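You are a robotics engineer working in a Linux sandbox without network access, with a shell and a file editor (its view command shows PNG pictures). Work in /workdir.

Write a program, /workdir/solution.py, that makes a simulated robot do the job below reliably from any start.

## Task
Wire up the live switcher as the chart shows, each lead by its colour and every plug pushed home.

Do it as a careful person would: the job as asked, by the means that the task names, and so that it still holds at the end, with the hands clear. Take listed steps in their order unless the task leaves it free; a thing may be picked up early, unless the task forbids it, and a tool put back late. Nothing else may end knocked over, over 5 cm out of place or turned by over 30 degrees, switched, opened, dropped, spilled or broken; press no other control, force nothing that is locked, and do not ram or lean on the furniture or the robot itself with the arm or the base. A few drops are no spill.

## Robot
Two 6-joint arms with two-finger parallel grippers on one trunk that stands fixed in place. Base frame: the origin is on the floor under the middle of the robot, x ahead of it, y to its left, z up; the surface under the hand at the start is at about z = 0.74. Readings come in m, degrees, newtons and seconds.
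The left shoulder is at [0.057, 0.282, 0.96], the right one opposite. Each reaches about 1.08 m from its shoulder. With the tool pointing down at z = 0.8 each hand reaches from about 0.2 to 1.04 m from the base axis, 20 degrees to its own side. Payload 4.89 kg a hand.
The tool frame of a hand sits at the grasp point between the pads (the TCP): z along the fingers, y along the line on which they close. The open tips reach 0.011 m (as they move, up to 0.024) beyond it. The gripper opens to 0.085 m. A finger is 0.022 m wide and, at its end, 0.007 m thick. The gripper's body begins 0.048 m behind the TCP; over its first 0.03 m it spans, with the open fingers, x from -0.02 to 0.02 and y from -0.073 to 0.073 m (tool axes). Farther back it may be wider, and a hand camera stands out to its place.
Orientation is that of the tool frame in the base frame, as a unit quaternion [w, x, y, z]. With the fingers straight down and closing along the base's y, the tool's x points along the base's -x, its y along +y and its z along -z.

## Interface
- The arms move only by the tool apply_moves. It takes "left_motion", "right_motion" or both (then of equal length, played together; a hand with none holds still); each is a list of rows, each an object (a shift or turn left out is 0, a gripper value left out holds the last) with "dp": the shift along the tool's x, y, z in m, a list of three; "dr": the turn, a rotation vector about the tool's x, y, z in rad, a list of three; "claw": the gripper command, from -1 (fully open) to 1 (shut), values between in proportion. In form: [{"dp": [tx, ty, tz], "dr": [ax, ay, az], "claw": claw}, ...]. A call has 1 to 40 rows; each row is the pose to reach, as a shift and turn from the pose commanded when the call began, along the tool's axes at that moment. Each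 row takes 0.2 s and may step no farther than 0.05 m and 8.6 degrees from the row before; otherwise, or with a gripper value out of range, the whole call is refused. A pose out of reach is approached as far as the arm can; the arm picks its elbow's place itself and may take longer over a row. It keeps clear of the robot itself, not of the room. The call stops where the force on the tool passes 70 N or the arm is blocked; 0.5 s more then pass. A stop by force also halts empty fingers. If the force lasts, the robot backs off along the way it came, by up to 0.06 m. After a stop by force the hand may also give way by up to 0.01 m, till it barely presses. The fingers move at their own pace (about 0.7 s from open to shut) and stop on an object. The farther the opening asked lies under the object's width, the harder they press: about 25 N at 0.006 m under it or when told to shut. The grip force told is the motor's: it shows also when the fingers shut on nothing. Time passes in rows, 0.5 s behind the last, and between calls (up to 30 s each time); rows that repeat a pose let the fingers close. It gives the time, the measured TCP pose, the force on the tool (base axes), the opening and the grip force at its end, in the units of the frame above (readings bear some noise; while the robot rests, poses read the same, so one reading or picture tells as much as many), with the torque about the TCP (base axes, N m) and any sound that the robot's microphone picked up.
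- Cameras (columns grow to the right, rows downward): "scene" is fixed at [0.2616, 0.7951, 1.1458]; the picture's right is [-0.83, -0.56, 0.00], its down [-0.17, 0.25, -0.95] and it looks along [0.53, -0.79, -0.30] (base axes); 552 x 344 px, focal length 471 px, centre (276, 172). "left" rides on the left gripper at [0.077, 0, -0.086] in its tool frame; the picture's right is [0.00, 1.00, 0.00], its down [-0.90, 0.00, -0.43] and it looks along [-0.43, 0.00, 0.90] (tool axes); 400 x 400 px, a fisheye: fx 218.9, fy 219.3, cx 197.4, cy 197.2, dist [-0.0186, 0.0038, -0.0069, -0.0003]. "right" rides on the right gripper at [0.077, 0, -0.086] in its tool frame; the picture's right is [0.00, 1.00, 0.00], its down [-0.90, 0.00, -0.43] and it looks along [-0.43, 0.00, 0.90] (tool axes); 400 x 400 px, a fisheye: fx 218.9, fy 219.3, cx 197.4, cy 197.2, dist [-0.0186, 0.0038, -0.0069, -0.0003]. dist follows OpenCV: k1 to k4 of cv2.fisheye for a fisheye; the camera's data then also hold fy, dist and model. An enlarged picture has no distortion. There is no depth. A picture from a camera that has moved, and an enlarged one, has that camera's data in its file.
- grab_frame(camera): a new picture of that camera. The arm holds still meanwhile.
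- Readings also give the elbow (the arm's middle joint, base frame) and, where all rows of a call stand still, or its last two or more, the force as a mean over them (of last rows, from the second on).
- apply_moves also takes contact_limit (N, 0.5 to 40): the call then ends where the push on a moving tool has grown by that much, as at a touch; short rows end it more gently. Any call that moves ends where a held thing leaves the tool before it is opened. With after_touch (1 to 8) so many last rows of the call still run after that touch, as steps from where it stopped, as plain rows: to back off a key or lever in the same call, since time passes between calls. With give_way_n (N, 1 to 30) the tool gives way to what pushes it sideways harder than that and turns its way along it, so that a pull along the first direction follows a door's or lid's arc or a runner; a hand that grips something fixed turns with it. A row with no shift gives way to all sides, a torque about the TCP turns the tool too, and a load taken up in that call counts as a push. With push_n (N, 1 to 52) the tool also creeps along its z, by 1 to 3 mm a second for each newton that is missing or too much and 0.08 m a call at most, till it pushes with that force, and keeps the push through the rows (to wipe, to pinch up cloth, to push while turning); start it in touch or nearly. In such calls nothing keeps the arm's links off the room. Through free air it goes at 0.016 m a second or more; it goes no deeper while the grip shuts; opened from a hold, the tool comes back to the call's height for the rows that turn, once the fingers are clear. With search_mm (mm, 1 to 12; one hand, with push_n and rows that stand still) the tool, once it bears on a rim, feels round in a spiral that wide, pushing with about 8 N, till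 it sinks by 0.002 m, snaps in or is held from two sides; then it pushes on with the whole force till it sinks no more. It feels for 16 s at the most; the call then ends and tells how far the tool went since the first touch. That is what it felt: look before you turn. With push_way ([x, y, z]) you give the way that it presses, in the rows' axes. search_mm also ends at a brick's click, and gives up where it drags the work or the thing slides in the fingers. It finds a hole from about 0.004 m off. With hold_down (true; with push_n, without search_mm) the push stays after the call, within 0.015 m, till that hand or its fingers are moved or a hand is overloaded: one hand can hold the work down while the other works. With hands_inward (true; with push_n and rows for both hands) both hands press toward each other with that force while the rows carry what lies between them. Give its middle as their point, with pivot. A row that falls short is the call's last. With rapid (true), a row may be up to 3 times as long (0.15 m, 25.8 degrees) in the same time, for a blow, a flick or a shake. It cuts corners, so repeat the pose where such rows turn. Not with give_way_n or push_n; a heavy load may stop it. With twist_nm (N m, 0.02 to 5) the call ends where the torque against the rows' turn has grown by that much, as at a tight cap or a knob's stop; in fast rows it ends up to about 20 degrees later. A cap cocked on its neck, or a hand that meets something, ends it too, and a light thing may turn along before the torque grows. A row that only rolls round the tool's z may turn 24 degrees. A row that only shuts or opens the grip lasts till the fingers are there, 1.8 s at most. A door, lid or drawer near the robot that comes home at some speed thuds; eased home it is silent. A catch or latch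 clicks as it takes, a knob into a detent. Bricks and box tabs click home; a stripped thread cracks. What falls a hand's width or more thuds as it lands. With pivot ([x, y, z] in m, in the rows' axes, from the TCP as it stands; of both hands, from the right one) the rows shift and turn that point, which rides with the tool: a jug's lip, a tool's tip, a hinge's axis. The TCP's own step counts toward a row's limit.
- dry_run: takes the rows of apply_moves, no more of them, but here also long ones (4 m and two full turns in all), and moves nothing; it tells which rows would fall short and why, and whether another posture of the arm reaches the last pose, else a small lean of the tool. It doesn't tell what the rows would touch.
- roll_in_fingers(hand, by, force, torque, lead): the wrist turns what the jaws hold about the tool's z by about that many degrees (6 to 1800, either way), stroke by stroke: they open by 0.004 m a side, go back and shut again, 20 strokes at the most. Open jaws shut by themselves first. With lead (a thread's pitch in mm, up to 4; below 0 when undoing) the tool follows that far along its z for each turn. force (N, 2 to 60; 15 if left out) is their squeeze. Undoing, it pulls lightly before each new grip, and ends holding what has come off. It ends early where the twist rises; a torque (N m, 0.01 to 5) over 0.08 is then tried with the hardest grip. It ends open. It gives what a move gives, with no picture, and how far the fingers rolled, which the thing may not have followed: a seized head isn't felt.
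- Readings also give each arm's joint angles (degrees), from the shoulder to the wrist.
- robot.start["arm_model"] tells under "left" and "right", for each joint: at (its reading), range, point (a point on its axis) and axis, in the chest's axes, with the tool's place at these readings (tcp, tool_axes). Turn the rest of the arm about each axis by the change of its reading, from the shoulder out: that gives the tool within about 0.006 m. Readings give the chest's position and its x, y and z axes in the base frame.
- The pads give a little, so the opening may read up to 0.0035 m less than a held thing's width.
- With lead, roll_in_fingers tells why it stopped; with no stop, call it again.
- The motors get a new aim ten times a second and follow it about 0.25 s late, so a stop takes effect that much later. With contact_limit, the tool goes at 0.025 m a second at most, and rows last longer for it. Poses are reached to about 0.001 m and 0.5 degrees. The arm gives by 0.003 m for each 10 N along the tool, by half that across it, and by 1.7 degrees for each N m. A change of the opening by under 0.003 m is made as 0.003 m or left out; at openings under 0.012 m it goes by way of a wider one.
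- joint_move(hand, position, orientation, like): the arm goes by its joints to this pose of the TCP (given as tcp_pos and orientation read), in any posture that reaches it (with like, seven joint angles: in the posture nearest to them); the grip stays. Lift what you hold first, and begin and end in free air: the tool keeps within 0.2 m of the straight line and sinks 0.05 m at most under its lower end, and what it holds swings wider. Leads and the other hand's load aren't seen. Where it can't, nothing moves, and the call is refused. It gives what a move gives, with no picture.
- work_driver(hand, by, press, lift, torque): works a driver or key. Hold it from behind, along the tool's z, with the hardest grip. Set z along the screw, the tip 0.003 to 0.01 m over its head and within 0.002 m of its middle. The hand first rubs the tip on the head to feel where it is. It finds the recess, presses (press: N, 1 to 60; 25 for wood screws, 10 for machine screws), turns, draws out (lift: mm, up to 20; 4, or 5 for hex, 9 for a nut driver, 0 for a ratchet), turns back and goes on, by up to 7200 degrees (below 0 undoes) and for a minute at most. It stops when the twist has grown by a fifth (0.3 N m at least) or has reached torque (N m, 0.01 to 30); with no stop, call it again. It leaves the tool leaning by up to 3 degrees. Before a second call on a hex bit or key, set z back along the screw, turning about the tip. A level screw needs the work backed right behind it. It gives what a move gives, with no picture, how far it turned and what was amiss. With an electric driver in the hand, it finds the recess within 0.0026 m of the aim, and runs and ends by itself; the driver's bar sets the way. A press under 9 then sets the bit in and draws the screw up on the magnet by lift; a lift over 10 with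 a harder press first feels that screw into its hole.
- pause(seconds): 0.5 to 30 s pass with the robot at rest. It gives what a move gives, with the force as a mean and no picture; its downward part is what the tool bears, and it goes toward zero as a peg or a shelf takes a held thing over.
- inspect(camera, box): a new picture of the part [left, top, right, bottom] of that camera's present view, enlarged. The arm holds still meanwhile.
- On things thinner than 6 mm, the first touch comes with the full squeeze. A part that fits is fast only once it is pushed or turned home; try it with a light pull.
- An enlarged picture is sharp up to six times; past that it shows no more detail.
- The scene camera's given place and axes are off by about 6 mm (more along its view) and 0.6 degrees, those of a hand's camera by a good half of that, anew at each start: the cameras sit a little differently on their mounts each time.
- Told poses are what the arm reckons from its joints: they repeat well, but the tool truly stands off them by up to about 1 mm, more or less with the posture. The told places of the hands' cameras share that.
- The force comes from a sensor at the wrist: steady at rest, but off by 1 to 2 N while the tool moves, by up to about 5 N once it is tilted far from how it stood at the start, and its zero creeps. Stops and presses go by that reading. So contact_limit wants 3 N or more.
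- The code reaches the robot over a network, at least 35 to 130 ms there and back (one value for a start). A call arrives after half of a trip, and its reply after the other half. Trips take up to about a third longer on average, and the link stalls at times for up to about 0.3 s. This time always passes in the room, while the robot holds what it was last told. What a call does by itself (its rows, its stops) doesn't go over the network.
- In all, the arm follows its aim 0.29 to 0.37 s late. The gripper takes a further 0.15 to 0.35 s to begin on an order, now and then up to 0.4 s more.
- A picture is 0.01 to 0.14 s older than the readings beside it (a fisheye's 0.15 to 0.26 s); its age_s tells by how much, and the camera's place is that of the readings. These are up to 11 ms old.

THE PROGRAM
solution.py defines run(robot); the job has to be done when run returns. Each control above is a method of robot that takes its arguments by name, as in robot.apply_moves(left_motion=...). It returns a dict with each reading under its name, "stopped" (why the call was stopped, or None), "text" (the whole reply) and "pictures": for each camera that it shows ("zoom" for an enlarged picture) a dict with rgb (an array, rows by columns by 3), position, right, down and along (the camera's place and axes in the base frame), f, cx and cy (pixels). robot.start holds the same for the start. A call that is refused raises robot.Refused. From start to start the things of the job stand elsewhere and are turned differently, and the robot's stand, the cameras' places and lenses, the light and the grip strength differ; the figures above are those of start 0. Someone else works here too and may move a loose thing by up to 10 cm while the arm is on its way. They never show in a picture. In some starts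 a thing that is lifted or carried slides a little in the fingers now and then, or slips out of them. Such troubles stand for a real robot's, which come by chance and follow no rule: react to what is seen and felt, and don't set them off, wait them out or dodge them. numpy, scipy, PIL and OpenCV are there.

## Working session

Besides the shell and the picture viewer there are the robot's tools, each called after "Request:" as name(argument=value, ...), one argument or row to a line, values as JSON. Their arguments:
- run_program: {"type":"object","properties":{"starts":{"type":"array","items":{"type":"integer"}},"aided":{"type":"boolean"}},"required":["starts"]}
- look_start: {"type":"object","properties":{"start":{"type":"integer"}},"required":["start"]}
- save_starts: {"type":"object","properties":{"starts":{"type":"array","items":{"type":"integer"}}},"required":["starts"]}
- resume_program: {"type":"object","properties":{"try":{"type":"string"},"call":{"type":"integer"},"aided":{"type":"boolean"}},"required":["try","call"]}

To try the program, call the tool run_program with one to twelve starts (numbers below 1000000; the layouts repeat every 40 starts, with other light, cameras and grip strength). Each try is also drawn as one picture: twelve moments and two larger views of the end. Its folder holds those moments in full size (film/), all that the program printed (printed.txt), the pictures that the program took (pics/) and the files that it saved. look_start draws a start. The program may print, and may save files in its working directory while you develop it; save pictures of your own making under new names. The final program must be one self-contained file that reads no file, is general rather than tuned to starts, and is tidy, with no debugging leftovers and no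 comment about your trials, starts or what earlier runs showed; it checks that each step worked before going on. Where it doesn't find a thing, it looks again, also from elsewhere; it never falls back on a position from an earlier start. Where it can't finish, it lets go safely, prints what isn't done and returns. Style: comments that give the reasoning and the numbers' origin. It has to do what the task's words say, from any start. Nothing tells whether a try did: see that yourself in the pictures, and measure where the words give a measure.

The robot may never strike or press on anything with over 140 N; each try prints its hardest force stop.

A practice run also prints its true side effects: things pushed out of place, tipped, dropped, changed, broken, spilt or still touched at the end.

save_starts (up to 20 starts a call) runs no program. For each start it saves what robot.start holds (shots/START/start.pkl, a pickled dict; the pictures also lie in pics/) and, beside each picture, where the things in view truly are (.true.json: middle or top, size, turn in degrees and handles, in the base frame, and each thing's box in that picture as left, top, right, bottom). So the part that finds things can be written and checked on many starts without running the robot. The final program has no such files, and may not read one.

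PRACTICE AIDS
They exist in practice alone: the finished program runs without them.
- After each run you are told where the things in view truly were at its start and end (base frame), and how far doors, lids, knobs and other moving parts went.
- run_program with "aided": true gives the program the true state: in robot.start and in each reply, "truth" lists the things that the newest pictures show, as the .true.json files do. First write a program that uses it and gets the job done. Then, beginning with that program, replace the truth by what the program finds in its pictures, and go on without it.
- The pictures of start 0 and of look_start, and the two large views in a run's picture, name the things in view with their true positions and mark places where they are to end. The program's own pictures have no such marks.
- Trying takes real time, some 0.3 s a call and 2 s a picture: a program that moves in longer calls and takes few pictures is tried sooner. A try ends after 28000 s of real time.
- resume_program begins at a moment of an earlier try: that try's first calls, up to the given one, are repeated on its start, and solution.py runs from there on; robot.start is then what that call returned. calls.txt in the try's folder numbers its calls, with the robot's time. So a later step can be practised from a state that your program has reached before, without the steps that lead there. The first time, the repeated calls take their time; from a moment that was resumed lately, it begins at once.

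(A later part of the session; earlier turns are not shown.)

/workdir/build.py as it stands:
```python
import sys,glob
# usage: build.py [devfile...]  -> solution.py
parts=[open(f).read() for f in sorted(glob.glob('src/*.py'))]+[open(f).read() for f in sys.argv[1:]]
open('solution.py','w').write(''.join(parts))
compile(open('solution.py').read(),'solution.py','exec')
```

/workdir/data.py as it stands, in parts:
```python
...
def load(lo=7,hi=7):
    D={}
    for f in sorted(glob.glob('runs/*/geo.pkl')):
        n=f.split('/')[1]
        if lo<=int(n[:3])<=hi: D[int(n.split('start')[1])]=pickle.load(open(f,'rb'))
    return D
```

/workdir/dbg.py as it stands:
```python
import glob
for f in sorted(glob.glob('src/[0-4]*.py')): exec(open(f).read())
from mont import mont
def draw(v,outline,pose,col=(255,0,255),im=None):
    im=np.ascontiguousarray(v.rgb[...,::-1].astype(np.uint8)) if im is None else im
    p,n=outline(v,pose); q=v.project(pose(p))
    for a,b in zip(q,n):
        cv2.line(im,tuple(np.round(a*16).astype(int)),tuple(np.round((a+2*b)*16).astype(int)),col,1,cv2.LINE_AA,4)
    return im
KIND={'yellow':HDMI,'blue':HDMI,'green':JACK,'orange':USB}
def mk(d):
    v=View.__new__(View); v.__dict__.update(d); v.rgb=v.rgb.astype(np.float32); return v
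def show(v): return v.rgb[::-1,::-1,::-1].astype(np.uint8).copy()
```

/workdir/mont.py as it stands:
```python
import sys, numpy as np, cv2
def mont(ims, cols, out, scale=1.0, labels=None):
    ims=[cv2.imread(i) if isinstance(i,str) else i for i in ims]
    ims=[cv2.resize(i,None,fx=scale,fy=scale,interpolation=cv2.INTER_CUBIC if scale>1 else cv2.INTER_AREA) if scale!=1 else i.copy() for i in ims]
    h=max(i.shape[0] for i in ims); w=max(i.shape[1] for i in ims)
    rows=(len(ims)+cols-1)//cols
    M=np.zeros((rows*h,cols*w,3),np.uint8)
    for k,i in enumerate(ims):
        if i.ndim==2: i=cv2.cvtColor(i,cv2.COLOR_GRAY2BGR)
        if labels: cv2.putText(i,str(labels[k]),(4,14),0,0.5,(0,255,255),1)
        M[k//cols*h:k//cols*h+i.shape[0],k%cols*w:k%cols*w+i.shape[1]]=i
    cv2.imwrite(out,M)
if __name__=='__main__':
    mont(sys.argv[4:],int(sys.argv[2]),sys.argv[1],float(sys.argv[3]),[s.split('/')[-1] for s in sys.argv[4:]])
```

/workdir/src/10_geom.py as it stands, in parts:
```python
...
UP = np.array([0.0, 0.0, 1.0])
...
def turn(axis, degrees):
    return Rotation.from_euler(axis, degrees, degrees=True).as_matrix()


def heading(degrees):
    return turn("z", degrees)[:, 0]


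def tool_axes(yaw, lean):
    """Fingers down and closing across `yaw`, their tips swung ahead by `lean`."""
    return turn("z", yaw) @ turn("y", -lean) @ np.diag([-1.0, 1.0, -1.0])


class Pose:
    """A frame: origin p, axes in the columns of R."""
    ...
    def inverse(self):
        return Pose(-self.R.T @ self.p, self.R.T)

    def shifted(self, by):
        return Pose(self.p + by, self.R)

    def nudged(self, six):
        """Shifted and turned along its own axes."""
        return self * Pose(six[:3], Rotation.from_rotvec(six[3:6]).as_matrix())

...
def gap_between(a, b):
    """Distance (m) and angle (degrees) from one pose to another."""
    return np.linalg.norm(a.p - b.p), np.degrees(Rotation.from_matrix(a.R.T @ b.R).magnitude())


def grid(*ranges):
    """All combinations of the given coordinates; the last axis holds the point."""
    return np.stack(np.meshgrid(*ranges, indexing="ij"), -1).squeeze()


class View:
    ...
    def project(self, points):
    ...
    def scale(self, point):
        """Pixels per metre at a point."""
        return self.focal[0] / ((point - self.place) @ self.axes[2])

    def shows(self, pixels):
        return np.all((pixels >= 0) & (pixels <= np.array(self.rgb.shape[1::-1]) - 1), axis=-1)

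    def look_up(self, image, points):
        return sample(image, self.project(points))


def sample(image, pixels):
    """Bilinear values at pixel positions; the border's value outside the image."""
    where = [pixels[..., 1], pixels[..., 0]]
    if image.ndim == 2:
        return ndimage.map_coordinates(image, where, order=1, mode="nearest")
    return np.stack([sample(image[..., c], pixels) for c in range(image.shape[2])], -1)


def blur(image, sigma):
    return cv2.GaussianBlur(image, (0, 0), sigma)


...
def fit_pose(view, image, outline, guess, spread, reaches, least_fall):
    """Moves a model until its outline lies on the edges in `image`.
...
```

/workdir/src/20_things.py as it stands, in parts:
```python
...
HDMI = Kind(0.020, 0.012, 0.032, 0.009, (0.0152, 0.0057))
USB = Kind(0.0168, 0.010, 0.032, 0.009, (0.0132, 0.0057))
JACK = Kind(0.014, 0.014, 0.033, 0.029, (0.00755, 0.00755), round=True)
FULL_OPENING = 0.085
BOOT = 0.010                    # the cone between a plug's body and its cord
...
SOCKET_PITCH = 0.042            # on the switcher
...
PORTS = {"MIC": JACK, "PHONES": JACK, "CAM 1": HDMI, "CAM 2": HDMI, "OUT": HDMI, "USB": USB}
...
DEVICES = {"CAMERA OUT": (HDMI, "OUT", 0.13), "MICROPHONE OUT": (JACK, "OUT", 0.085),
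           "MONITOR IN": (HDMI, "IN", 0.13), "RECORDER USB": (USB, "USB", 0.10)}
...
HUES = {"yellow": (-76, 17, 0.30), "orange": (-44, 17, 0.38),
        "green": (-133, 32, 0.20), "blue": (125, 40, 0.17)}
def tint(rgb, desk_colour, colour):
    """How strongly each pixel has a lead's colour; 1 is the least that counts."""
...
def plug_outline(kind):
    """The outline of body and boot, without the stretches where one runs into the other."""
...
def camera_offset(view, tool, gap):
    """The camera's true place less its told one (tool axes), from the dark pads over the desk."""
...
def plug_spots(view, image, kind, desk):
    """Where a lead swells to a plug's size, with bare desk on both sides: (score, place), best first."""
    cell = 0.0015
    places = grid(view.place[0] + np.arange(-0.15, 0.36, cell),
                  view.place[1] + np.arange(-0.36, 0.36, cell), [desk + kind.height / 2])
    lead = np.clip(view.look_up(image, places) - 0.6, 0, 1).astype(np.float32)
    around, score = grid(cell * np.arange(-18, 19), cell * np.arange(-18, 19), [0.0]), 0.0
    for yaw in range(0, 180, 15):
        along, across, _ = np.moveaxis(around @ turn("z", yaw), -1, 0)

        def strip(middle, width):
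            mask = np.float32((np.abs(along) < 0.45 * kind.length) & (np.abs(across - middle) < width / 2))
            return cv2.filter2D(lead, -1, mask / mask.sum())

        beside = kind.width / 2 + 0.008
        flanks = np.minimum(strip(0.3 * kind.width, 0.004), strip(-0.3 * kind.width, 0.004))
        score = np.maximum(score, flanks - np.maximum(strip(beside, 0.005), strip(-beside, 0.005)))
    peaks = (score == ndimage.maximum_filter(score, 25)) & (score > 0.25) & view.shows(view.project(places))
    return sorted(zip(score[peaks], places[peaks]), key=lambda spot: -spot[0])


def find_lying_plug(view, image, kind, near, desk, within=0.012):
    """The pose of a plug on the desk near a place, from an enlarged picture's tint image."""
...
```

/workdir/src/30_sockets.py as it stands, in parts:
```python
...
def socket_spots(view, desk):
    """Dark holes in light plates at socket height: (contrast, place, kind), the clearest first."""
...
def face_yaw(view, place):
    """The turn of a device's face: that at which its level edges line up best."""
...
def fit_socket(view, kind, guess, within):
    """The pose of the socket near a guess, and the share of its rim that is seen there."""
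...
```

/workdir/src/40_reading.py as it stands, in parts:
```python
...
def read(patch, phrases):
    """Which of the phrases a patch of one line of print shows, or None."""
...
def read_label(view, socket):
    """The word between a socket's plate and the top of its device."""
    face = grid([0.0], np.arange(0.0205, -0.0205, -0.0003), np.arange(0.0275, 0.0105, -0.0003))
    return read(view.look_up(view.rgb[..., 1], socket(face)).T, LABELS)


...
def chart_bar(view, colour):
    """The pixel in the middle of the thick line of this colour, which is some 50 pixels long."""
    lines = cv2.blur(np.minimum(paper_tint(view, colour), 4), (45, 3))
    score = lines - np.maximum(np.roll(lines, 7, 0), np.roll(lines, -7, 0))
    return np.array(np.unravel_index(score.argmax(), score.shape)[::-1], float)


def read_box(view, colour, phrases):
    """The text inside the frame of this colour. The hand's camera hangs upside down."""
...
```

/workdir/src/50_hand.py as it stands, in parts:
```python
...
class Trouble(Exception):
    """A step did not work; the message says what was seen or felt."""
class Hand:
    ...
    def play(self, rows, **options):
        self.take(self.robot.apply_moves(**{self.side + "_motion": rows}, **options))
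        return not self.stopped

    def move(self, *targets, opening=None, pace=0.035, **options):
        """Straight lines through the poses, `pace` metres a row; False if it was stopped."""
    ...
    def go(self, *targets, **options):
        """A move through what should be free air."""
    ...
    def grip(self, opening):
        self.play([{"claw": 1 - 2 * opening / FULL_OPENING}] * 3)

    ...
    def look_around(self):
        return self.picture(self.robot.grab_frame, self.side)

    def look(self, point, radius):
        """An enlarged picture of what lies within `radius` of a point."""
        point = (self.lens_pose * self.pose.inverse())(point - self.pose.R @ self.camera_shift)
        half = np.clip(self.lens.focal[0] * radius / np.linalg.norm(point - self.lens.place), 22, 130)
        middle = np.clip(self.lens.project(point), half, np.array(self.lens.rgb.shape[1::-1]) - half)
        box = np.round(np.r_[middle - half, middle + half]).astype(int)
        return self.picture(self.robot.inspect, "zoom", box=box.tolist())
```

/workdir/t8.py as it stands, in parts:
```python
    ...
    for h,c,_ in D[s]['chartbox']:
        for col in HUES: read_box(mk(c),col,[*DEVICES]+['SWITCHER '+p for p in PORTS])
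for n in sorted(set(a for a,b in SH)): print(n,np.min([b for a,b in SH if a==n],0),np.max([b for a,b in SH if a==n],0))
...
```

```bash
cd /workdir && python3 - <<'E'
s=open('src/20_things.py').read()
s=s.replace('''    lead = np.clip(view.look_up(image, places) - 0.6, 0, 1).astype(np.float32)
''','''    shown = view.shows(view.project(places))
    lead = np.where(shown, np.clip(view.look_up(image, places) - 0.6, 0, 1), 1).astype(np.float32)
''').replace('''    peaks = (score == ndimage.maximum_filter(score, 25)) & (score > 0.25) & view.shows(view.project(places))
''','''    score = blur(score, 1.0)
    peaks = (score == ndimage.maximum_filter(score, 25)) & (score > 0.5) & shown     # a cord scores 0.4
''')
s+='''

def held_plug(view, image, kind, tool, expected):
    """A plug's pose in the tool's frame. Between the pads it can only slide and tip."""
    outline, trials = plug_outline(kind), []
    coloured = blur(np.clip(2 * image - 1.5, 0, 1), 1.0)
    steps = np.arange(-0.012, 0.0121, 0.0015)
    shifts = grid(steps, [0.0], steps).reshape(-1, 3)
    band = 0.0012 * view.scale(tool.p)
    for tipped in np.radians(np.arange(-30, 31, 5)):
        pose = tool * expected.nudged([0, 0, 0, 0, tipped, 0])
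        points, normals = outline(view, pose)
        pixels = view.project(pose(points + shifts[:, None]))
        score = np.mean(sample(coloured, pixels - band * normals)
                        - sample(coloured, pixels + band * normals), 1)
        score -= 3 * np.linalg.norm(shifts, axis=1) + 0.2 * abs(tipped)      # no slip is likeliest
        trials.append((score.max(), pose * Pose(shifts[score.argmax()])))
    spread = [0.003, 0.0007, 0.003, 1e-6 if kind.round else 0.01, 0.06, 0.015]
    pose, share = fit_pose(view, np.minimum(image, 1.8), outline, max(trials, key=lambda t: t[0])[1],
                           spread, (0.002, 0.001, 0.0006, 0.0004), 0.4)
    return tool.inverse() * pose, share
'''
open('src/20_things.py','w').write(s)
E
cat > src/60_job.py <<'E'


# ---------------------------------------------------------------- the job

DESK = 0.74             # as told; each grasp feels its true height
TIP_REACH = 0.0238      # of the fingertips beyond the TCP, with the jaws 0.03 m open or less
LEAN = 15               # keeps the wrist back from the devices and shows plug and hole together


@dataclass
class Socket:
    kind: Kind
    pose: Pose
    half_width: float   # of the piece of face that belongs to it
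    plugged: bool = False


def hand_points(opening):
    """The outside of fingers, body and camera in the tool's frame."""
    back = np.array([0, 0.01, 0.02, 0.03, 0.0375, 0.045, 0.051, 0.07, 0.087, 0.11, 0.15, 0.25])
    wide = np.r_[opening / 2 + np.array([7, 9, 11, 14, 16, 30, 32]) / 1000, 0.058, 0.064, 0.06, 0.045, 0.045]
    deep = np.interp(back, [0.0375, 0.05, 0.09, 0.11], [0.011, 0.02, 0.02, 0.04])
    corners = grid([-1, 0, 1], [-1, -0.7, -0.4, 0.4, 0.7, 1], [0.0]).reshape(-1, 3)
    points = [corners * [x, y, 0] + [0, 0, TIP_REACH - z] for x, y, z in zip(deep, wide, back)]
    return np.vstack([*points, 0.022 * grid([-1, 1], [-1, 1], [-1, 1]).reshape(-1, 3) + [0.077, 0, -0.086]])


def gripping(place, yaw, lean, tips_at):
    """The tool's pose with `place` (x, y) between the fingertips, their lowest edge at `tips_at`."""
    axes = tool_axes(yaw, lean)
    tcp = np.array([place[0], place[1], 0.0]) - (TIP_REACH - 0.003) * axes[:, 2]
    tcp[2] = tips_at + TIP_REACH * np.cos(np.radians(lean)) + 0.009 * np.sin(np.radians(abs(lean)))
    return Pose(tcp, axes)


class Job:
    def __init__(self, robot):
        self.hands = [Hand(robot, "left"), Hand(robot, "right")]
        self.sockets = {}       # by the name that the chart uses
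        self.leads = {}         # colour: the names of its two sockets
        self.spots = {}         # colour: where its loose plugs were last seen

    # ------------------------------------------------------------ getting about

    def hand_for(self, y):
        return self.hands[0 if y > 0 else 1]

    @property
    def middle(self):
        """The middle of the switcher's row of sockets."""
        return np.mean([s.pose.p for name, s in self.sockets.items() if name.startswith("SWITCHER")], 0)

    def home(self, hand):
        """High and to its own side, with half of the desk in view and the other hand's way free."""
        return Pose([self.middle[0] - 0.14, self.middle[1] + 0.25 * hand.outward, DESK + 0.22], tool_axes(0, 15))

    def travel(self, hand, target, opening=None):
        """Takes an empty hand to a pose, keeping above the leads and in front of the devices."""
        other = self.hands[hand is self.hands[0]]
        if abs(other.pose.p[1] - target.p[1]) < 0.3:
            aside = Pose([0.6, target.p[1] + 0.36 * other.outward, DESK + 0.24], tool_axes(0, LEAN))
            other.go(aside)
        height = DESK + 0.11
        way = [pose.shifted(UP * (height - pose.p[2])) for pose in (hand.pose, target) if pose.p[2] < height]
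        hand.go(*way, target, opening=opening)

    def room_for(self, tool, opening):
        """The hand's least distance from devices and plugged plugs, on its way straight down to here."""
        points, room = tool(hand_points(opening)), np.inf
        for socket in self.sockets.values():
            x, y, z = socket.pose.inverse()(points).T
            room = min(room, np.maximum(-x, np.abs(y) - socket.half_width).min())
            if socket.plugged:
                beyond = [-x - socket.kind.length - BOOT, np.abs(y) - socket.kind.width / 2, z - socket.kind.height / 2]
                room = min(room, np.max(beyond, 0).min())
        return room

    # ------------------------------------------------------------ looking the job over

    def calibrate(self, hand):
        """Finds how the camera sits on its mount, and what the desk's colour is to it."""
        best = 0.0
        for y in (0.25, 0.35, 0.18):
            hand.go(Pose([0.64, y * hand.outward, DESK + 0.12], tool_axes(0, 0)), opening=FULL_OPENING)
            view = hand.look(hand.pose.p, 0.055)
            offset, share = camera_offset(view, hand.pose, hand.gap)
            if share > best:
                best, hand.camera_shift = share, hand.camera_shift + offset
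                patch = grid(np.arange(0.69, 0.78, 0.003), hand.pose.p[1] + np.arange(-0.05, 0.05, 0.003), [DESK])
                hand.desk_colour = np.median(view.look_up(view.rgb, patch).reshape(-1, 3), 0)
            if share > 0.6:
                return
        if best < 0.3:
            raise Trouble(f"the {hand.side} camera doesn't show its fingers clearly")

    def sockets_in_view(self, hand, found):
        """Adds the labelled holes ahead of a hand to `found` as (label, round, pose)."""
        view = hand.look([hand.pose.p[0] + 0.18, hand.pose.p[1], DESK + 0.05], 0.2)
        for contrast, place, kind in socket_spots(view, DESK)[:14]:
            # Whatever shows behind a known hole is print on its device.
            known = any(abs(place[1] - pose.p[1]) < 0.02 + 0.7 * (place[0] - pose.p[0] - 0.015) * (place[0] - pose.p[0] > 0.025)
                        and place[0] > pose.p[0] - 0.02 for _, _, pose in found)
            if known or contrast < 0.2:
                continue
            close = hand.look(place, 0.05)
            pose, share = fit_socket(close, kind, Pose(place, turn("z", face_yaw(close, place))), 0.003)
            label = read_label(close, pose) if share > 0.5 else None
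            if label:
                found.append((label, kind.round, pose))

    def name_sockets(self, found):
        """Holes that stand in a row are the switcher's; a lone one belongs to a small device."""
        named = {}
        for label, is_round, pose in found:
            in_row = any(abs(np.linalg.norm(other.p - pose.p) - SOCKET_PITCH) < 0.012 for _, _, other in found)
            if in_row and label in PORTS and PORTS[label].round == is_round:
                named["SWITCHER " + label] = Socket(PORTS[label], pose, 0.026)
            for name, (kind, word, width) in DEVICES.items():
                if not in_row and word == label and kind.round == is_round:
                    named[name] = Socket(kind, pose, width / 2)
        return named

    def find_sockets(self):
        """Looks along the row of devices, from other places again until every socket is known."""
        found = []
        for x, sideways in ((0.68, (0.12, 0.38)), (0.70, (0.0, 0.25, 0.5)), (0.64, (0.06, 0.31, 0.56))):
            for hand in self.hands:
                for y in sideways:
                    self.travel(hand, Pose([x, y * hand.outward, DESK + 0.18], tool_axes(0, 38)), FULL_OPENING)
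                    self.sockets_in_view(hand, found)
            self.sockets = self.name_sockets(found)
            if len(self.sockets) == len(PORTS) + len(DEVICES):
                return
        if not any(name.startswith("SWITCHER") for name in self.sockets):
            raise Trouble("the switcher wasn't found")

    def read_chart(self):
        """The chart stands behind the switcher: a row is a device, a coloured bar and a port."""
        for hand, aside, back in ((1, 0.0, 0.13), (0, 0.0, 0.13), (1, -0.06, 0.18), (0, 0.06, 0.18)):
            hand, board = self.hands[hand], self.middle + [0.27, 0, 0.09]
            self.travel(hand, Pose(self.middle + [-back, aside, 0.25], tool_axes(0, 60)), FULL_OPENING)
            view = hand.look(board, 0.26)
            for colour in [colour for colour in HUES if colour not in self.leads]:
                ray = view.ray(chart_bar(view, colour))
                bar = view.place + ray * (board[0] - view.place[0]) / ray[0]
                # The boxes' middles lie 0.1 m to either side of the bar's.
                device = read_box(hand.look(bar + [0, 0.1, 0], 0.115), colour, DEVICES)
                port = read_box(hand.look(bar - [0, 0.1, 0], 0.115), colour, ["SWITCHER " + p for p in PORTS])
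                if device and port and DEVICES[device][0] is PORTS[port.removeprefix("SWITCHER ")]:
                    self.leads[colour] = (device, port)
                    print(f"chart: {device} - {colour} - {port}")
            if len(self.leads) == len(HUES):
                return

    # ------------------------------------------------------------ choosing what to do next

    def kind_of(self, colour):
        return DEVICES[self.leads[colour][0]][0]

    def open_ends(self, colour):
        """A lead's sockets that still wait for it, from right to left."""
        waiting = [self.sockets[name] for name in self.leads[colour] if name in self.sockets]
        return sorted((socket for socket in waiting if not socket.plugged), key=lambda socket: socket.pose.p[1])

    def on_free_desk(self, place):
        local = [(socket.pose.inverse()(place), socket) for socket in self.sockets.values()]
        return place[0] < self.middle[0] + 0.15 and all(x < 0 or abs(y) > s.half_width for (x, y, _), s in local)

    def survey(self, shift=0.0):
        """Finds the loose plugs of every lead, each with the camera that is nearer to it."""
        self.spots = {colour: [] for colour in self.leads if self.open_ends(colour)}
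        for hand in self.hands:
            self.travel(hand, self.home(hand).shifted(shift), FULL_OPENING)
        for hand in self.hands:
            view = hand.look_around()
            for colour, spots in self.spots.items():
                image = tint(view.rgb, hand.desk_colour, colour)
                for score, place in plug_spots(view, image, self.kind_of(colour), DESK):
                    fresh = all(np.linalg.norm(place - plug.p) > 0.02 for plug in spots)
                    own_half = (place[1] - self.middle[1]) * hand.outward > -0.05
                    if fresh and own_half and self.on_free_desk(place) and len(spots) < len(self.open_ends(colour)):
                        close = hand.look(place, 0.05)
                        plug, share = find_lying_plug(close, tint(close.rgb, hand.desk_colour, colour),
                                                      self.kind_of(colour), place, DESK)
                        if share > 0.55:
                            spots.append(plug)

    def options(self):
        """Pairs of plug and socket, the one that disturbs the rest least first."""
        options, lying = [], [plug for plugs in self.spots.values() for plug in plugs]
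        for colour, plugs in self.spots.items():
            ends = self.open_ends(colour)
            span = abs(np.subtract(*(self.sockets[name].pose.p[1] for name in self.leads[colour])))
            if len(plugs) == len(ends):
                pairs = zip(sorted(plugs, key=lambda plug: plug.p[1]), ends)
            else:
                pairs = [(plug, min(ends, key=lambda end: abs(end.pose.p[1] - plug.p[1]))) for plug in plugs]
            for plug, socket in pairs:
                ahead = [socket.pose.inverse()(other.p) for other in lying if other is not plug]
                buried = sum(x > -0.09 and abs(y) < 0.045 for x, y, _ in ahead)
                options.append((2 * span + 0.0 * buried + abs(plug.p[1] - socket.pose.p[1]), colour, plug, socket))
        return [option[1:] for option in sorted(options, key=lambda option: option[0])]

    # ------------------------------------------------------------ taking a plug

    def plan_grasp(self, plug, kind):
        """The tool's pose on a lying plug, or None if the hand has no room there."""
        opening = kind.width + 0.012
        for lean in (LEAN, 25, 35):
            tool = gripping(plug([-0.002, 0, 0]), plug.yaw, lean, DESK)
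            if abs(plug.yaw) < 120 and self.room_for(tool, opening) > 0.004:
                return tool
        return None

    def pick(self, hand, colour, plug):
        """Takes a lying plug and lifts it; gives its pose in the tool's frame."""
        kind = self.kind_of(colour)
        opening = kind.width + 0.012
        self.travel(hand, self.plan_grasp(plug, kind).shifted(0.085 * UP), opening)
        view = hand.look(plug.p, 0.055)
        plug, share = find_lying_plug(view, tint(view.rgb, hand.desk_colour, colour), kind, plug.p, DESK)
        tool = self.plan_grasp(plug, kind)
        if share < 0.5 or tool is None:
            raise Trouble(f"the {colour} plug isn't where it was")
        hand.go(tool.shifted(0.05 * UP))
        hand.move(tool.shifted(-0.003 * UP), pace=0.005, contact_limit=4)
        short = hand.pose.p[2] - tool.p[2]
        if short > 0.0065:
            raise Trouble(f"the fingers met something {short:.3f} m above the desk")
        hand.move(tool.shifted((short + 0.0015) * UP))
        hand.grip(0)
        # The pads give, so the opening may read up to 0.0035 m too little.
        if not -0.0035 < hand.gap - kind.width < 0.002:
            raise Trouble(f"the jaws shut to {hand.gap:.4f} m, which isn't the {colour} plug's width")
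        # Shutting has centred the plug and lined it up with the pads.
        held = hand.pose.inverse() * plug
        tipped = np.degrees(np.arctan2(held.R[2, 0], -held.R[0, 0]))
        return Pose(held.p * [1, 0, 1], turn("y", tipped) @ np.diag([-1.0, 1.0, -1.0]))

    def carry(self, hand, *targets):
        """Slowly, and stopping before a caught cord pulls hard enough to shift a device (9 N)."""
        hand.go(*targets, pace=0.01, contact_limit=8)

    # ------------------------------------------------------------ plugging in

    def see_held(self, hand, colour, held, view):
        kind = self.kind_of(colour)
        held, share = held_plug(view, tint(view.rgb, hand.desk_colour, colour), kind, hand.pose, held)
        if share < 0.4 or hand.gap < kind.width - 0.004:
            raise Trouble(f"the {colour} plug is no longer between the fingers")
        return held

    def insert(self, hand, colour, socket, held):
        kind = socket.kind

        def facing(distance):
            """The tool's pose with the plug's tip so far in front of the hole."""
            return socket.pose * Pose([-distance - kind.nose, 0, 0]) * held.inverse()

        height = DESK + 0.09        # the fingertips pass over plugged plugs
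        front = facing(0.03)
        self.carry(hand, *(pose.shifted(UP * (height - pose.p[2])) for pose in (hand.pose, front)), front)
        for _ in range(4):
            view = hand.look(hand.pose(held([0.02, 0, 0])), 0.04)
            held = self.see_held(hand, colour, held, view)
            pose, share = fit_socket(view, kind, socket.pose, 0.007)
            if share < 0.5:
                raise Trouble("the socket isn't where it was")
            socket.pose = pose
            distance, angle = gap_between(hand.pose, facing(0.022))
            if distance < 0.002 and angle < 2:
                break
            self.carry(hand, facing(0.022))
        hand.move(facing(0.004), pace=0.005, contact_limit=4)
        hand.move(facing(0.003), contact_limit=4)
        hand.heard_snap = False
        hand.move(facing(-0.002), pace=0.002, contact_limit=3)
        for _ in range(3):
            if hand.heard_snap:
                break
            way = hand.pose.R.T @ socket.pose.R[:, 0]
            hand.play([{}] * 10, push_n=25, push_way=way.tolist(), search_mm=3)
        if not hand.heard_snap:
            hand.move(hand.pose.shifted(-(kind.tip + 0.015) * socket.pose.R[:, 0]), pace=0.005, contact_limit=8)
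            raise Trouble(f"the {colour} plug didn't snap home")
        # A light device slides back under the push; the plug tells where its socket is now.
        socket.pose = Pose((hand.pose * held)([kind.length / 2, 0, 0]), socket.pose.R)
        socket.plugged = True
        self.let_go(hand)

    def let_go(self, hand):
        hand.grip(min(hand.gap + 0.011, FULL_OPENING))
        hand.move(hand.pose.shifted(0.065 * UP - 0.015 * heading(0)), pace=0.02)

    def lay_down(self, hand):
        """Puts what a hand holds on the desk, away from the devices, and lifts the hand clear."""
        if 0.003 < hand.gap < 0.0235 and hand.pose.p[2] > DESK + 0.04:
            place = [min(hand.pose.p[0], self.middle[0] - 0.11), hand.pose.p[1]]
            down = gripping(place, 0, LEAN, DESK + 0.001)
            hand.move(down.shifted(UP * (hand.pose.p[2] - down.p[2])), pace=0.01, contact_limit=8)
            hand.move(hand.pose.shifted(UP * (down.p[2] - hand.pose.p[2])), pace=0.005, contact_limit=4)
        self.let_go(hand)

    def step(self):
        self.survey()
        for colour, plug, socket in self.options():
            if self.plan_grasp(plug, socket.kind) is None:
                continue
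            hand = self.hand_for((plug.p[1] + socket.pose.p[1]) / 2)
            try:
                self.insert(hand, colour, socket, self.pick(hand, colour, plug))
            except Trouble:
                self.lay_down(hand)
                raise
            return
        raise Trouble("no plug can be taken")

    def work(self):
        for hand in self.hands:
            self.calibrate(hand)
        self.find_sockets()
        self.read_chart()
        troubles = 0
        while troubles < 4 and any(self.open_ends(colour) for colour in self.leads):
            try:
                self.step()
            except Trouble as trouble:
                troubles += 1
                print("again:", trouble)
        for hand in self.hands:
            self.travel(hand, self.home(hand), FULL_OPENING)


def run(robot):
    Job(robot).work()
E
cat > dev/log.py <<'E'


# ---- development logging only
import pickle, time as _time
_run = run
_L = {'views': [], 'T': {}, 'n': 0, 't': 0}
def _say(*a): print(f"[{_L['n']} t={_L['t']:.0f}]", *a)
def _f(p): return '(' + ' '.join(f'{x:.4f}' for x in p) + ')'
def _pose(P):
    e = Rotation.from_matrix(P.R).as_euler('ZYX', degrees=True)
    return f"{_f(P.p)} y{e[0]:.1f} p{e[1]:.1f} r{e[2]:.1f}"
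def _truth(name, near):
    c = [t for t in _L.get('last', []) if t['name'] == name]
    if not c: return ''
    t = min(c, key=lambda t: np.linalg.norm(np.array(t['centre']) - near))
    return f"TRUE {t['centre']} y{t['yaw']+90:.0f} tilt{t['tilt']}"
def _keep(tag, view, **k):
    d = dict(view.__dict__); d['rgb'] = d['rgb'].astype(np.uint8); _L['views'].append((tag, _L['n'], d, k))
def run(robot):
    class R:
        start = robot.start; Refused = robot.Refused
        def __getattr__(s, name):
            def call(**k):
                r = getattr(robot, name)(**k); _L['n'] += 1; _L['t'] = r.get('t', _L['t'])
                if 'truth' in r and r.get('pictures'): _L['last'] = r['truth']
                extra = [l for l in r.get('text', '').splitlines() if 'heard' in l or 'search' in l or 'felt' in l or 'short' in l or 'left the' in l]
                if 'push_n' in k or extra or (r.get('stopped') and k.get('contact_limit', 9) > 4):
                    h = 'left' if 'left_motion' in k else 'right'
                    _say('  call', name, {a: b for a, b in k.items() if 'motion' not in a and a != 'push_way'}, r.get(h + '_tcp_pos'), r.get(h + '_wrist_force'), str(r.get('stopped'))[:90], [e[:220] for e in extra])
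                return r
            return call
    g = globals()
    def wrap(name, after, owner=None):
        f = getattr(owner, name) if owner else g[name]
        def w(*a, **k):
            r = f(*a, **k); after(r, *a, **k); return r
        setattr(owner, name, w) if owner else g.__setitem__(name, w)
    names = {HDMI: 'HDMI', USB: 'USB', JACK: 'JACK'}
    def a_lying(r, view, image, kind, near, *a, **k): _keep('lying', view, kind=names[kind], pose=(r[0].p, r[0].R), share=r[1], image=np.float16(image))
    wrap('find_lying_plug', a_lying)
    def a_held(r, view, image, kind, tool, expected):
        P = tool * r[0]; _keep('held', view, kind=names[kind], pose=(P.p, P.R), share=r[1], image=np.float16(image), tool=(tool.p, tool.R), expected=(expected.p, expected.R))
        c = P([(kind.tip - BOOT) / 2, 0, 0]); d = expected.inverse() * r[0]
        _say(f'  held {r[1]:.2f} mid', _pose(Pose(c, P.R)), 'chg', (d.p * 1000).round(1), _truth(_L['col'] + ' plug', c))
    wrap('held_plug', a_held)
    def a_sock(r, view, kind, guess, within):
        if within > .003: _say(f'  socket {r[1]:.2f}', _pose(r[0]), 'chg', ((r[0].p - guess.p) * 1000).round(1)); _keep('sock', view, kind=names[kind], pose=(r[0].p, r[0].R), share=r[1])
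    wrap('fit_socket', a_sock)
    wrap('calibrate', lambda r, s, h: _say('calib', h.side, (h.camera_shift * 1000).round(1), h.desk_colour), Job)
    wrap('find_sockets', lambda r, s: _say('sockets', '; '.join(f"{n.replace('SWITCHER','sw')} {k.pose.p[0]:.3f} {k.pose.p[1]:.3f} {k.pose.yaw:.0f}" for n, k in s.sockets.items())), Job)
    wrap('survey', lambda r, s, *a, **k: _say('survey', '; '.join(c[0] + ' ' + ', '.join(f"{p.p[0]:.3f} {p.p[1]:.3f} {p.yaw:.0f}" + (' EDGE' if abs(p.R[2,1]) > .7 else '') for p in ps) for c, ps in s.spots.items())), Job)
    wrap('look_around', lambda r, h: _keep('survey', r, side=h.side), Hand)
    _pick = Job.pick
    def pick(s, hand, colour, plug, *a, **k):
        _L['col'] = colour; _say('PICK', hand.side, colour, _pose(plug)); r = _pick(s, hand, colour, plug, *a, **k)
        _say('  picked z', f'{hand.pose.p[2]:.4f} gap {hand.gap}', _pose(hand.pose * r)); return r
    Job.pick = pick
    wrap('insert', lambda r, s, h, c, k, *a: _say('  PLUGGED', c, [n for n in s.sockets if s.sockets[n] is k], _f(k.pose.p)), Job)
    try: _run(R())
    finally:
        pickle.dump(_L['views'], open('views.pkl', 'wb')); _say('cpu', round(_time.process_time()))
E
python3 build.py dev/log.py
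```

```text
(no output)
```

Request:
run_program(
  starts=[0],
  aided=true,
)

```text
start 0: the program ran to its end; ended at 466 s after 281 calls; force stops 0; side effects: none; picture: runs/012_start0/film.png
truly, at the start (base frame, m): yellow lead middle [0.72, 0.262, 0.743]; yellow plug middle [0.843, 0.443, 0.746], turned -97.0 degrees; yellow plug middle [0.792, 0.056, 0.746], turned -97.0 degrees; green lead middle [0.66, 0.249, 0.744]; green plug middle [0.749, 0.338, 0.747], turned -101.0 degrees; green plug middle [0.723, 0.132, 0.747], turned -101.0 degrees; blue lead middle [0.65, -0.238, 0.743]; blue plug middle [0.694, -0.024, 0.746], turned -74.0 degrees; blue plug middle [0.799, -0.399, 0.746], turned -75.0 degrees; orange lead middle [0.679, -0.197, 0.743]; orange plug middle [0.772, -0.116, 0.745], turned -108.0 degrees; orange plug middle [0.712, -0.318, 0.745], turned -108.0 degrees; desk microphone middle [0.897, 0.172, 0.872], turned -86.0 degrees; remote camera middle [0.92, 0.315, 0.817], turned -90.0 degrees; recorder middle [0.909, -0.223, 0.775], turned -92.0 degrees; monitor middle [0.919, -0.37, 0.842], turned -90.0 degrees
truly, at the end (base frame, m): yellow lead middle [0.723, 0.139, 0.758]; yellow plug middle [0.835, 0.314, 0.78], turned -91.0 degrees; yellow plug middle [0.834, -0.041, 0.78], turned -91.0 degrees; green lead middle [0.746, 0.122, 0.77]; green plug middle [0.843, 0.169, 0.78], turned -87.0 degrees; green plug middle [0.845, 0.084, 0.78], turned -89.0 degrees; blue lead middle [0.707, -0.228, 0.758]; blue plug middle [0.834, -0.083, 0.78], turned -90.0 degrees; blue plug middle [0.834, -0.371, 0.78], turned -90.0 degrees; orange lead middle [0.756, -0.208, 0.756]; orange plug middle [0.834,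 -0.125, 0.78], turned -91.0 degrees; orange plug middle [0.822, -0.256, 0.745], turned -47.0 degrees; recorder middle [0.914, -0.23, 0.775], turned -89.0 degrees; desk microphone middle [0.918, 0.173, 0.872], turned -87.0 degrees; remote camera middle [0.921, 0.314, 0.817], turned -90.0 degrees; monitor middle [0.92, -0.37, 0.842], turned -90.0 degrees
arch_mm': 3} [0.8267, -0.083, 0.8007] [-2.9, 0.7, 1.4] stopped in row 10 (right hand): it sank and bears again, or is held from two sides; the co ['heard: snap']
[216 t=354]   PLUGGED blue ['SWITCHER OUT'] (0.8482 -0.0828 0.7810)
[223 t=360] survey y 0.847 0.444 -8, 0.793 0.055 -8; o 0.822 -0.254 42
[223 t=360] PICK left yellow (0.8469 0.4436 0.7451) y-8.1 p-0.5 r-1.5
[229 t=373]   picked z 0.7664 gap 0.0199 (0.8436 0.4433 0.7466) y-7.7 p1.5 r0.1
[231 t=384]   held 0.52 mid (0.7968 0.3165 0.7811) y-0.7 p2.0 r0.0 chg [-0.9  0.1  0.8] TRUE [0.798, 0.317, 0.78] y0 tilt91
[231 t=384]   socket 0.97 (0.8500 0.3140 0.7800) y-0.5 p-0.0 r0.0 chg [-3.6 -2.1 -0. ]
[233 t=386]   held 0.40 mid (0.8011 0.3140 0.7818) y-0.1 p0.9 r0.0 chg [-1.1 -0.1  0.8] TRUE [0.803, 0.315, 0.779] y0 tilt93
[233 t=386]   socket 1.00 (0.8510 0.3139 0.7800) y-0.5 p-0.0 r0.0 chg [ 0.9 -0.2 -0. ]
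[235 t=387]   held 0.43 mid (0.8040 0.3137 0.7793) y-0.7 p-0.6 r-0.1 chg [ 0.5 -0.2 -0.4] TRUE [0.806, 0.315, 0.778] y-1 tilt94
[235 t=387]   socket 0.98 (0.8500 0.3138 0.7800) y-0.5 p-0.0 r0.0 chg [-1.  -0.1 -0. ]
[239 t=399]   call apply_moves {'push_n': 25, 'search_mm': 3} [0.829, 0.3132, 0.8008] [-3.2, 0.2, 2.0] stopped in row 10 (left hand): it sank and bears again, or is held from two sides; the com ['heard: snap']
[241 t=403]   PLUGGED yellow ['CAMERA OUT'] (0.8499 0.3134 0.7805)
[247 t=407] survey y 0.794 0.047 34; o 0.822 -0.254 42
[247 t=407] PICK left yellow (0.7938 0.0468 0.7457) y34.1 p0.3 r1.1
[253 t=420]   picked z 0.7663 gap 0.0199 (0.7941 0.0465 0.7464) y34.5 p1.0 r-0.1
[255 t=429]   held 0.57 mid (0.7929 -0.0407 0.7810) y-1.0 p1.6 r-0.0 chg [-0.8  0.1  0.5] TRUE [0.794, -0.04, 0.78] y-1 tilt91
[255 t=429]   socket 1.00 (0.8507 -0.0423 0.7800) y-1.0 p-0.0 r0.0 chg [ 1.3 -0.4 -0. ]
[257 t=430]   held 0.49 mid (0.8029 -0.0415 0.7807) y-1.0 p0.3 r-0.1 chg [-0.5  0.   0.4] TRUE [0.804, -0.041, 0.779] y-1 tilt92
[257 t=430]   socket 0.98 (0.8507 -0.0422 0.7800) y-1.0 p-0.0 r0.0 chg [ 0.1  0.1 -0. ]
[261 t=444]   call apply_moves {'push_n': 25, 'search_mm': 3} [0.8279, -0.0411, 0.801] [-2.7, -0.5, 1.1] stopped in row 10 (left hand): it sank and bears again, or is held from two sides; the com ['heard: snap']
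[263 t=448]   PLUGGED yellow ['SWITCHER CAM 2'] (0.8496 -0.0419 0.7807)
[268 t=453] survey o 0.822 -0.254 42
again: no plug can be taken
[273 t=457] survey o 0.822 -0.255 42
again: no plug can be taken
[279 t=461] survey o 0.822 -0.254 42
again: no plug can be taken
[281 t=466] cpu 39
```

```bash
cd /workdir; head -62 runs/012_start0/printed.txt | sed 's/stopped in row 10 (.* hand)://; s/call apply_moves//' | cut -c1-190
cat > sv.py <<'E'
# sv.py RUNDIR tag [from to] -> v/a.png
from dbg import *
import sys,pickle
V=pickle.load(open(f'runs/{sys.argv[1]}/views.pkl','rb')); tags=sys.argv[2].split(',')
lo,hi=(int(sys.argv[3]),int(sys.argv[4])) if len(sys.argv)>3 else (0,9999)
K={'HDMI':HDMI,'USB':USB,'JACK':JACK}; ims=[];L=[]
for t,n,d,k in V:
    if t in tags and lo<=n<=hi:
        v=mk(d); im=np.ascontiguousarray(v.rgb[...,::-1].astype(np.uint8))
        if 'pose' in k: im=draw(v,(hole_outline if t=='sock' else plug_outline)(K[k['kind']]),Pose(*k['pose']))
        if 'pts' in k:
            for q in v.project(k['pts']): cv2.circle(im,tuple(np.round(q).astype(int)),1,(255,0,255),-1)
        ims.append(im[::-1,::-1].copy()); L.append(f"{n} {k.get('share',0):.2f}")
n=len(ims); cols=4 if n<=12 else 6
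mont(ims[:30],cols,'v/a.png',1.0 if n<=12 else .68,L); print(n)
E
python3 sv.py 012_start0 survey; cp v/a.png v/b.png; python3 sv.py 012_start0 held
```

```text
[2 t=2] calib left [-0.9 -1.2 -2.5] [173.57004 204.57837 244.07214]
[5 t=5] calib right [ 2.4 -1.4 -1.5] [160.86612 180.92984 218.13916]
[26 t=20] sockets sw CAM 1 0.850 -0.000 -0; sw CAM 2 0.849 -0.042 -1; sw MIC 0.851 0.084 -1; MICROPHONE OUT 0.830 0.167 3; sw PHONES 0.851 0.042 -0; CAMERA OUT 0.854 0.316 -0; sw OUT 0.849 -
chart: CAMERA OUT - yellow - SWITCHER CAM 2
chart: RECORDER USB - orange - SWITCHER USB
chart: MICROPHONE OUT - green - SWITCHER MIC
chart: MONITOR IN - blue - SWITCHER OUT
[51 t=32] survey y 0.793 0.056 -8, 0.846 0.444 -8; o 0.771 -0.116 -16, 0.712 -0.318 -18; g 0.741 0.340 -13, 0.713 0.134 -11; b 0.694 -0.022 14, 0.799 -0.399 15
[51 t=32] PICK right orange (0.7714 -0.1156 0.7442) y-16.4 p0.9 r-0.3
[57 t=48]   picked z 0.7669 gap 0.0168 (0.7727 -0.1164 0.7440) y-17.4 p1.5 r-0.2
[59 t=54]   held 0.68 mid (0.7916 -0.1260 0.7811) y-0.6 p0.1 r0.3 chg [ 0.5 -0.1  0.6] TRUE [0.791, -0.126, 0.782] y0 tilt91
[59 t=54]   socket 0.98 (0.8486 -0.1251 0.7800) y0.0 p-0.0 r-0.0 chg [ 1.6  1.  -0. ]
[61 t=56]   held 0.68 mid (0.8008 -0.1253 0.7800) y0.5 p0.2 r-0.1 chg [-0.6  0.   0.4] TRUE [0.801, -0.126, 0.78] y1 tilt92
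[61 t=56]   socket 1.00 (0.8486 -0.1251 0.7800) y0.0 p-0.0 r-0.0 chg [-0.   0.1 -0. ]
[65 t=68]    {'push_n': 25, 'search_mm': 3} [0.829, -0.1255, 0.8032] [-4.7, 0.6, 0.2]  it sank and bears again, or is held from two sides; the co ['heard: snap']
[67 t=72]   PLUGGED orange ['SWITCHER USB'] (0.8510 -0.1254 0.7797)
[79 t=76] survey y 0.793 0.055 -8, 0.847 0.443 -8; o 0.712 -0.339 -35; g 0.741 0.340 -13, 0.713 0.134 -11; b 0.694 -0.023 14, 0.799 -0.399 16
[79 t=76] PICK left green (0.7131 0.1339 0.7480) y-11.2 p-0.3 r-0.0
[85 t=93]   picked z 0.7667 gap 0.014 (0.7140 0.1331 0.7469) y-11.6 p-1.0 r0.1
[87 t=101]   held 0.66 mid (0.7827 0.0859 0.7825) y-0.8 p1.0 r-0.1 chg [-2.6  0.3  2. ] TRUE [0.785, 0.086, 0.781] y0 tilt88
[87 t=101]   socket 0.97 (0.8504 0.0833 0.7800) y-1.0 p-0.0 r-0.0 chg [-0.7 -0.7 -0. ]
[89 t=103]   held 0.70 mid (0.7929 0.0850 0.7801) y-1.1 p0.4 r-0.0 chg [ 0.7  0.  -0.4] TRUE [0.794, 0.085, 0.779] y-1 tilt89
[89 t=103]   socket 1.00 (0.8501 0.0836 0.7800) y-1.0 p-0.0 r-0.0 chg [-0.3  0.3 -0. ]
[93 t=115]    {'push_n': 25, 'search_mm': 3} [0.8326, 0.0837, 0.7996] [-1.6, -0.5, 2.0]  it sank and bears again, or is held from two sides; the com ['heard: snap']
[95 t=119]   PLUGGED green ['SWITCHER MIC'] (0.8524 0.0844 0.7789)
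[105 t=123] survey y 0.794 0.056 -8, 0.847 0.444 -8; o 0.712 -0.338 -35; g 0.732 0.324 43; b 0.693 -0.019 14 EDGE, 0.799 -0.399 16
[105 t=123] PICK right orange (0.7120 -0.3382 0.7436) y-35.2 p1.1 r-0.3
[111 t=138]   picked z 0.7673 gap 0.0168 (0.7130 -0.3381 0.7437) y-34.9 p2.0 r0.0
[113 t=149]   held 0.69 mid (0.7827 -0.2194 0.7813) y-2.3 p-0.2 r0.0 chg [ 0.1 -0.   1.5] TRUE [0.782, -0.22, 0.782] y-2 tilt92
[113 t=149]   socket 0.94 (0.8387 -0.2201 0.7800) y-2.0 p-0.0 r0.0 chg [ 1.4  0.3 -0. ]
[115 t=151]   held 0.67 mid (0.7912 -0.2188 0.7801) y-2.2 p-0.4 r0.0 chg [ 0.1 -0.  -0.1] TRUE [0.79, -0.219, 0.781] y-2 tilt92
[115 t=151]   socket 1.00 (0.8386 -0.2202 0.7800) y-2.0 p-0.0 r0.0 chg [-0.  -0.2 -0. ]
[119 t=168]    {'push_n': 25, 'search_mm': 3} [0.8264, -0.2244, 0.8048] [-3.3, -0.1, 0.7]  it sank and bears again, or is held from two sides; the co []
[120 t=185]    {'push_n': 25, 'search_mm': 3} [0.826, -0.228, 0.8051] [-9.3, 3.8, -5.3] None []
[121 t=202]    {'push_n': 25, 'search_mm': 3} [0.8263, -0.2279, 0.8056] [-6.9, 3.4, -5.9] None []
[122 t=203]    {'contact_limit': 8} [0.822, -0.229, 0.806] [-5.4, -0.1, -4.7] stopped in row 4 (right hand): the force on the tool changed by as much as was asked; the  []
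[123 t=204]    {'contact_limit': 8} [0.8167, -0.2291, 0.8059] [-4.5, -0.4, -4.0] stopped in row 2 (right hand): the force on the tool changed by as much as was asked; the  []
again: the orange plug didn't snap home
[138 t=213] survey y 0.793 0.055 -8, 0.846 0.443 -8; o 0.822 -0.255 42; g 0.732 0.324 43; b 0.694 -0.023 14, 0.799 -0.399 16
[138 t=213] PICK left green (0.7319 0.3235 0.7470) y43.2 p0.3 r0.0
[144 t=228]   picked z 0.7711 gap 0.0137 (0.7306 0.3240 0.7468) y43.0 p0.6 r-0.3
[146 t=239]   held 0.69 mid (0.7634 0.1634 0.7803) y3.6 p-0.6 r-0.1 chg [ 0.4  0.2 -0.4] TRUE [0.762, 0.164, 0.781] y4 tilt88
[146 t=239]   socket 0.88 (0.8283 0.1666 0.7800) y3.0 p-0.0 r0.0 chg [-1.2 -0.7 -0. ]
[148 t=241]   held 0.73 mid (0.7709 0.1641 0.7792) y3.3 p-0.7 r0.4 chg [ 0.3  0.1 -0.2] TRUE [0.77, 0.164, 0.78] y4 tilt88
[148 t=241]   socket 1.00 (0.8277 0.1667 0.7800) y3.0 p-0.0 r0.0 chg [-0.6  0.1 -0. ]
[152 t=256]    {'push_n': 25, 'search_mm': 3} [0.8321, 0.1676, 0.8029] [-1.0, -0.7, 0.5]  it sank and bears again, or is held from two sides; the com ['heard: snap']
[154 t=260]   PLUGGED green ['MICROPHONE OUT'] (0.8517 0.1694 0.7746)
[164 t=264] survey y 0.847 0.444 -8, 0.793 0.055 -8; o 0.822 -0.255 42; b 0.694 -0.023 14, 0.799 -0.399 16
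[164 t=264] PICK right blue (0.7988 -0.3987 0.7455) y15.5 p0.0 r-0.0
[170 t=279]   picked z 0.7667 gap 0.0199 (0.7991 -0.3994 0.7458) y15.4 p0.5 r0.1
[172 t=285]   held 0.43 mid (0.7893 -0.3693 0.7821) y-0.1 p-0.5 r0.0 chg [-2.7  0.4  2.1] TRUE [0.793, -0.37, 0.781] y1 tilt91
[172 t=285]   socket 0.95 (0.8485 -0.3701 0.7800) y0.0 p-0.0 r-0.0 chg [ 1.3 -0.  -0. ]
[174 t=287]   held 0.54 mid (0.8034 -0.3704 0.7786) y-0.2 p2.3 r-0.4 chg [ 2.6 -0.1 -1.2] TRUE [0.804, -0.371, 0.778] y0 tilt90
[174 t=287]   socket 1.00 (0.8489 -0.3701 0.7800) y0.0 p-0.0 r0.0 chg [ 0.4  0.1 -0. ]
[177 t=289]   held 0.57 mid (0.7997 -0.3698 0.7817) y-0.3 p1.0 r-0.1 chg [-1.3  0.1  1.1] TRUE [0.802, -0.37, 0.78] y0 tilt92
[177 t=289]   socket 1.00 (0.8493 -0.3701 0.7800) y0.0 p-0.0 r0.0 chg [ 0.4 -0.  -0. ]
[180 t=290]   held 0.50 mid (0.8023 -0.3706 0.7793) y0.2 p0.2 r-0.2 chg [ 0.2 -0.  -0.1] TRUE [0.804, -0.371, 0.778] y1 tilt93
[180 t=290]   socket 1.00 (0.8486 -0.3702 0.7800) y0.0 p-0.0 r0.0 chg [-0.7 -0.1 -0. ]
[184 t=302]    {'push_n': 25, 'search_mm': 3} [0.8272, -0.37, 0.801] [-2.2, 0.0, -0.2]  it sank and bears again, or is held from two sides; the co ['heard: snap']
[186 t=306]   PLUGGED blue ['MONITOR IN'] (0.8492 -0.3696 0.7803)
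[194 t=310] survey y 0.847 0.444 -7, 0.793 0.055 -8; o 0.822 -0.254 42; b 0.694 -0.019 2
[194 t=310] PICK right blue (0.6936 -0.0190 0.7459) y1.8 p-0.2 r1.6
22
20
```

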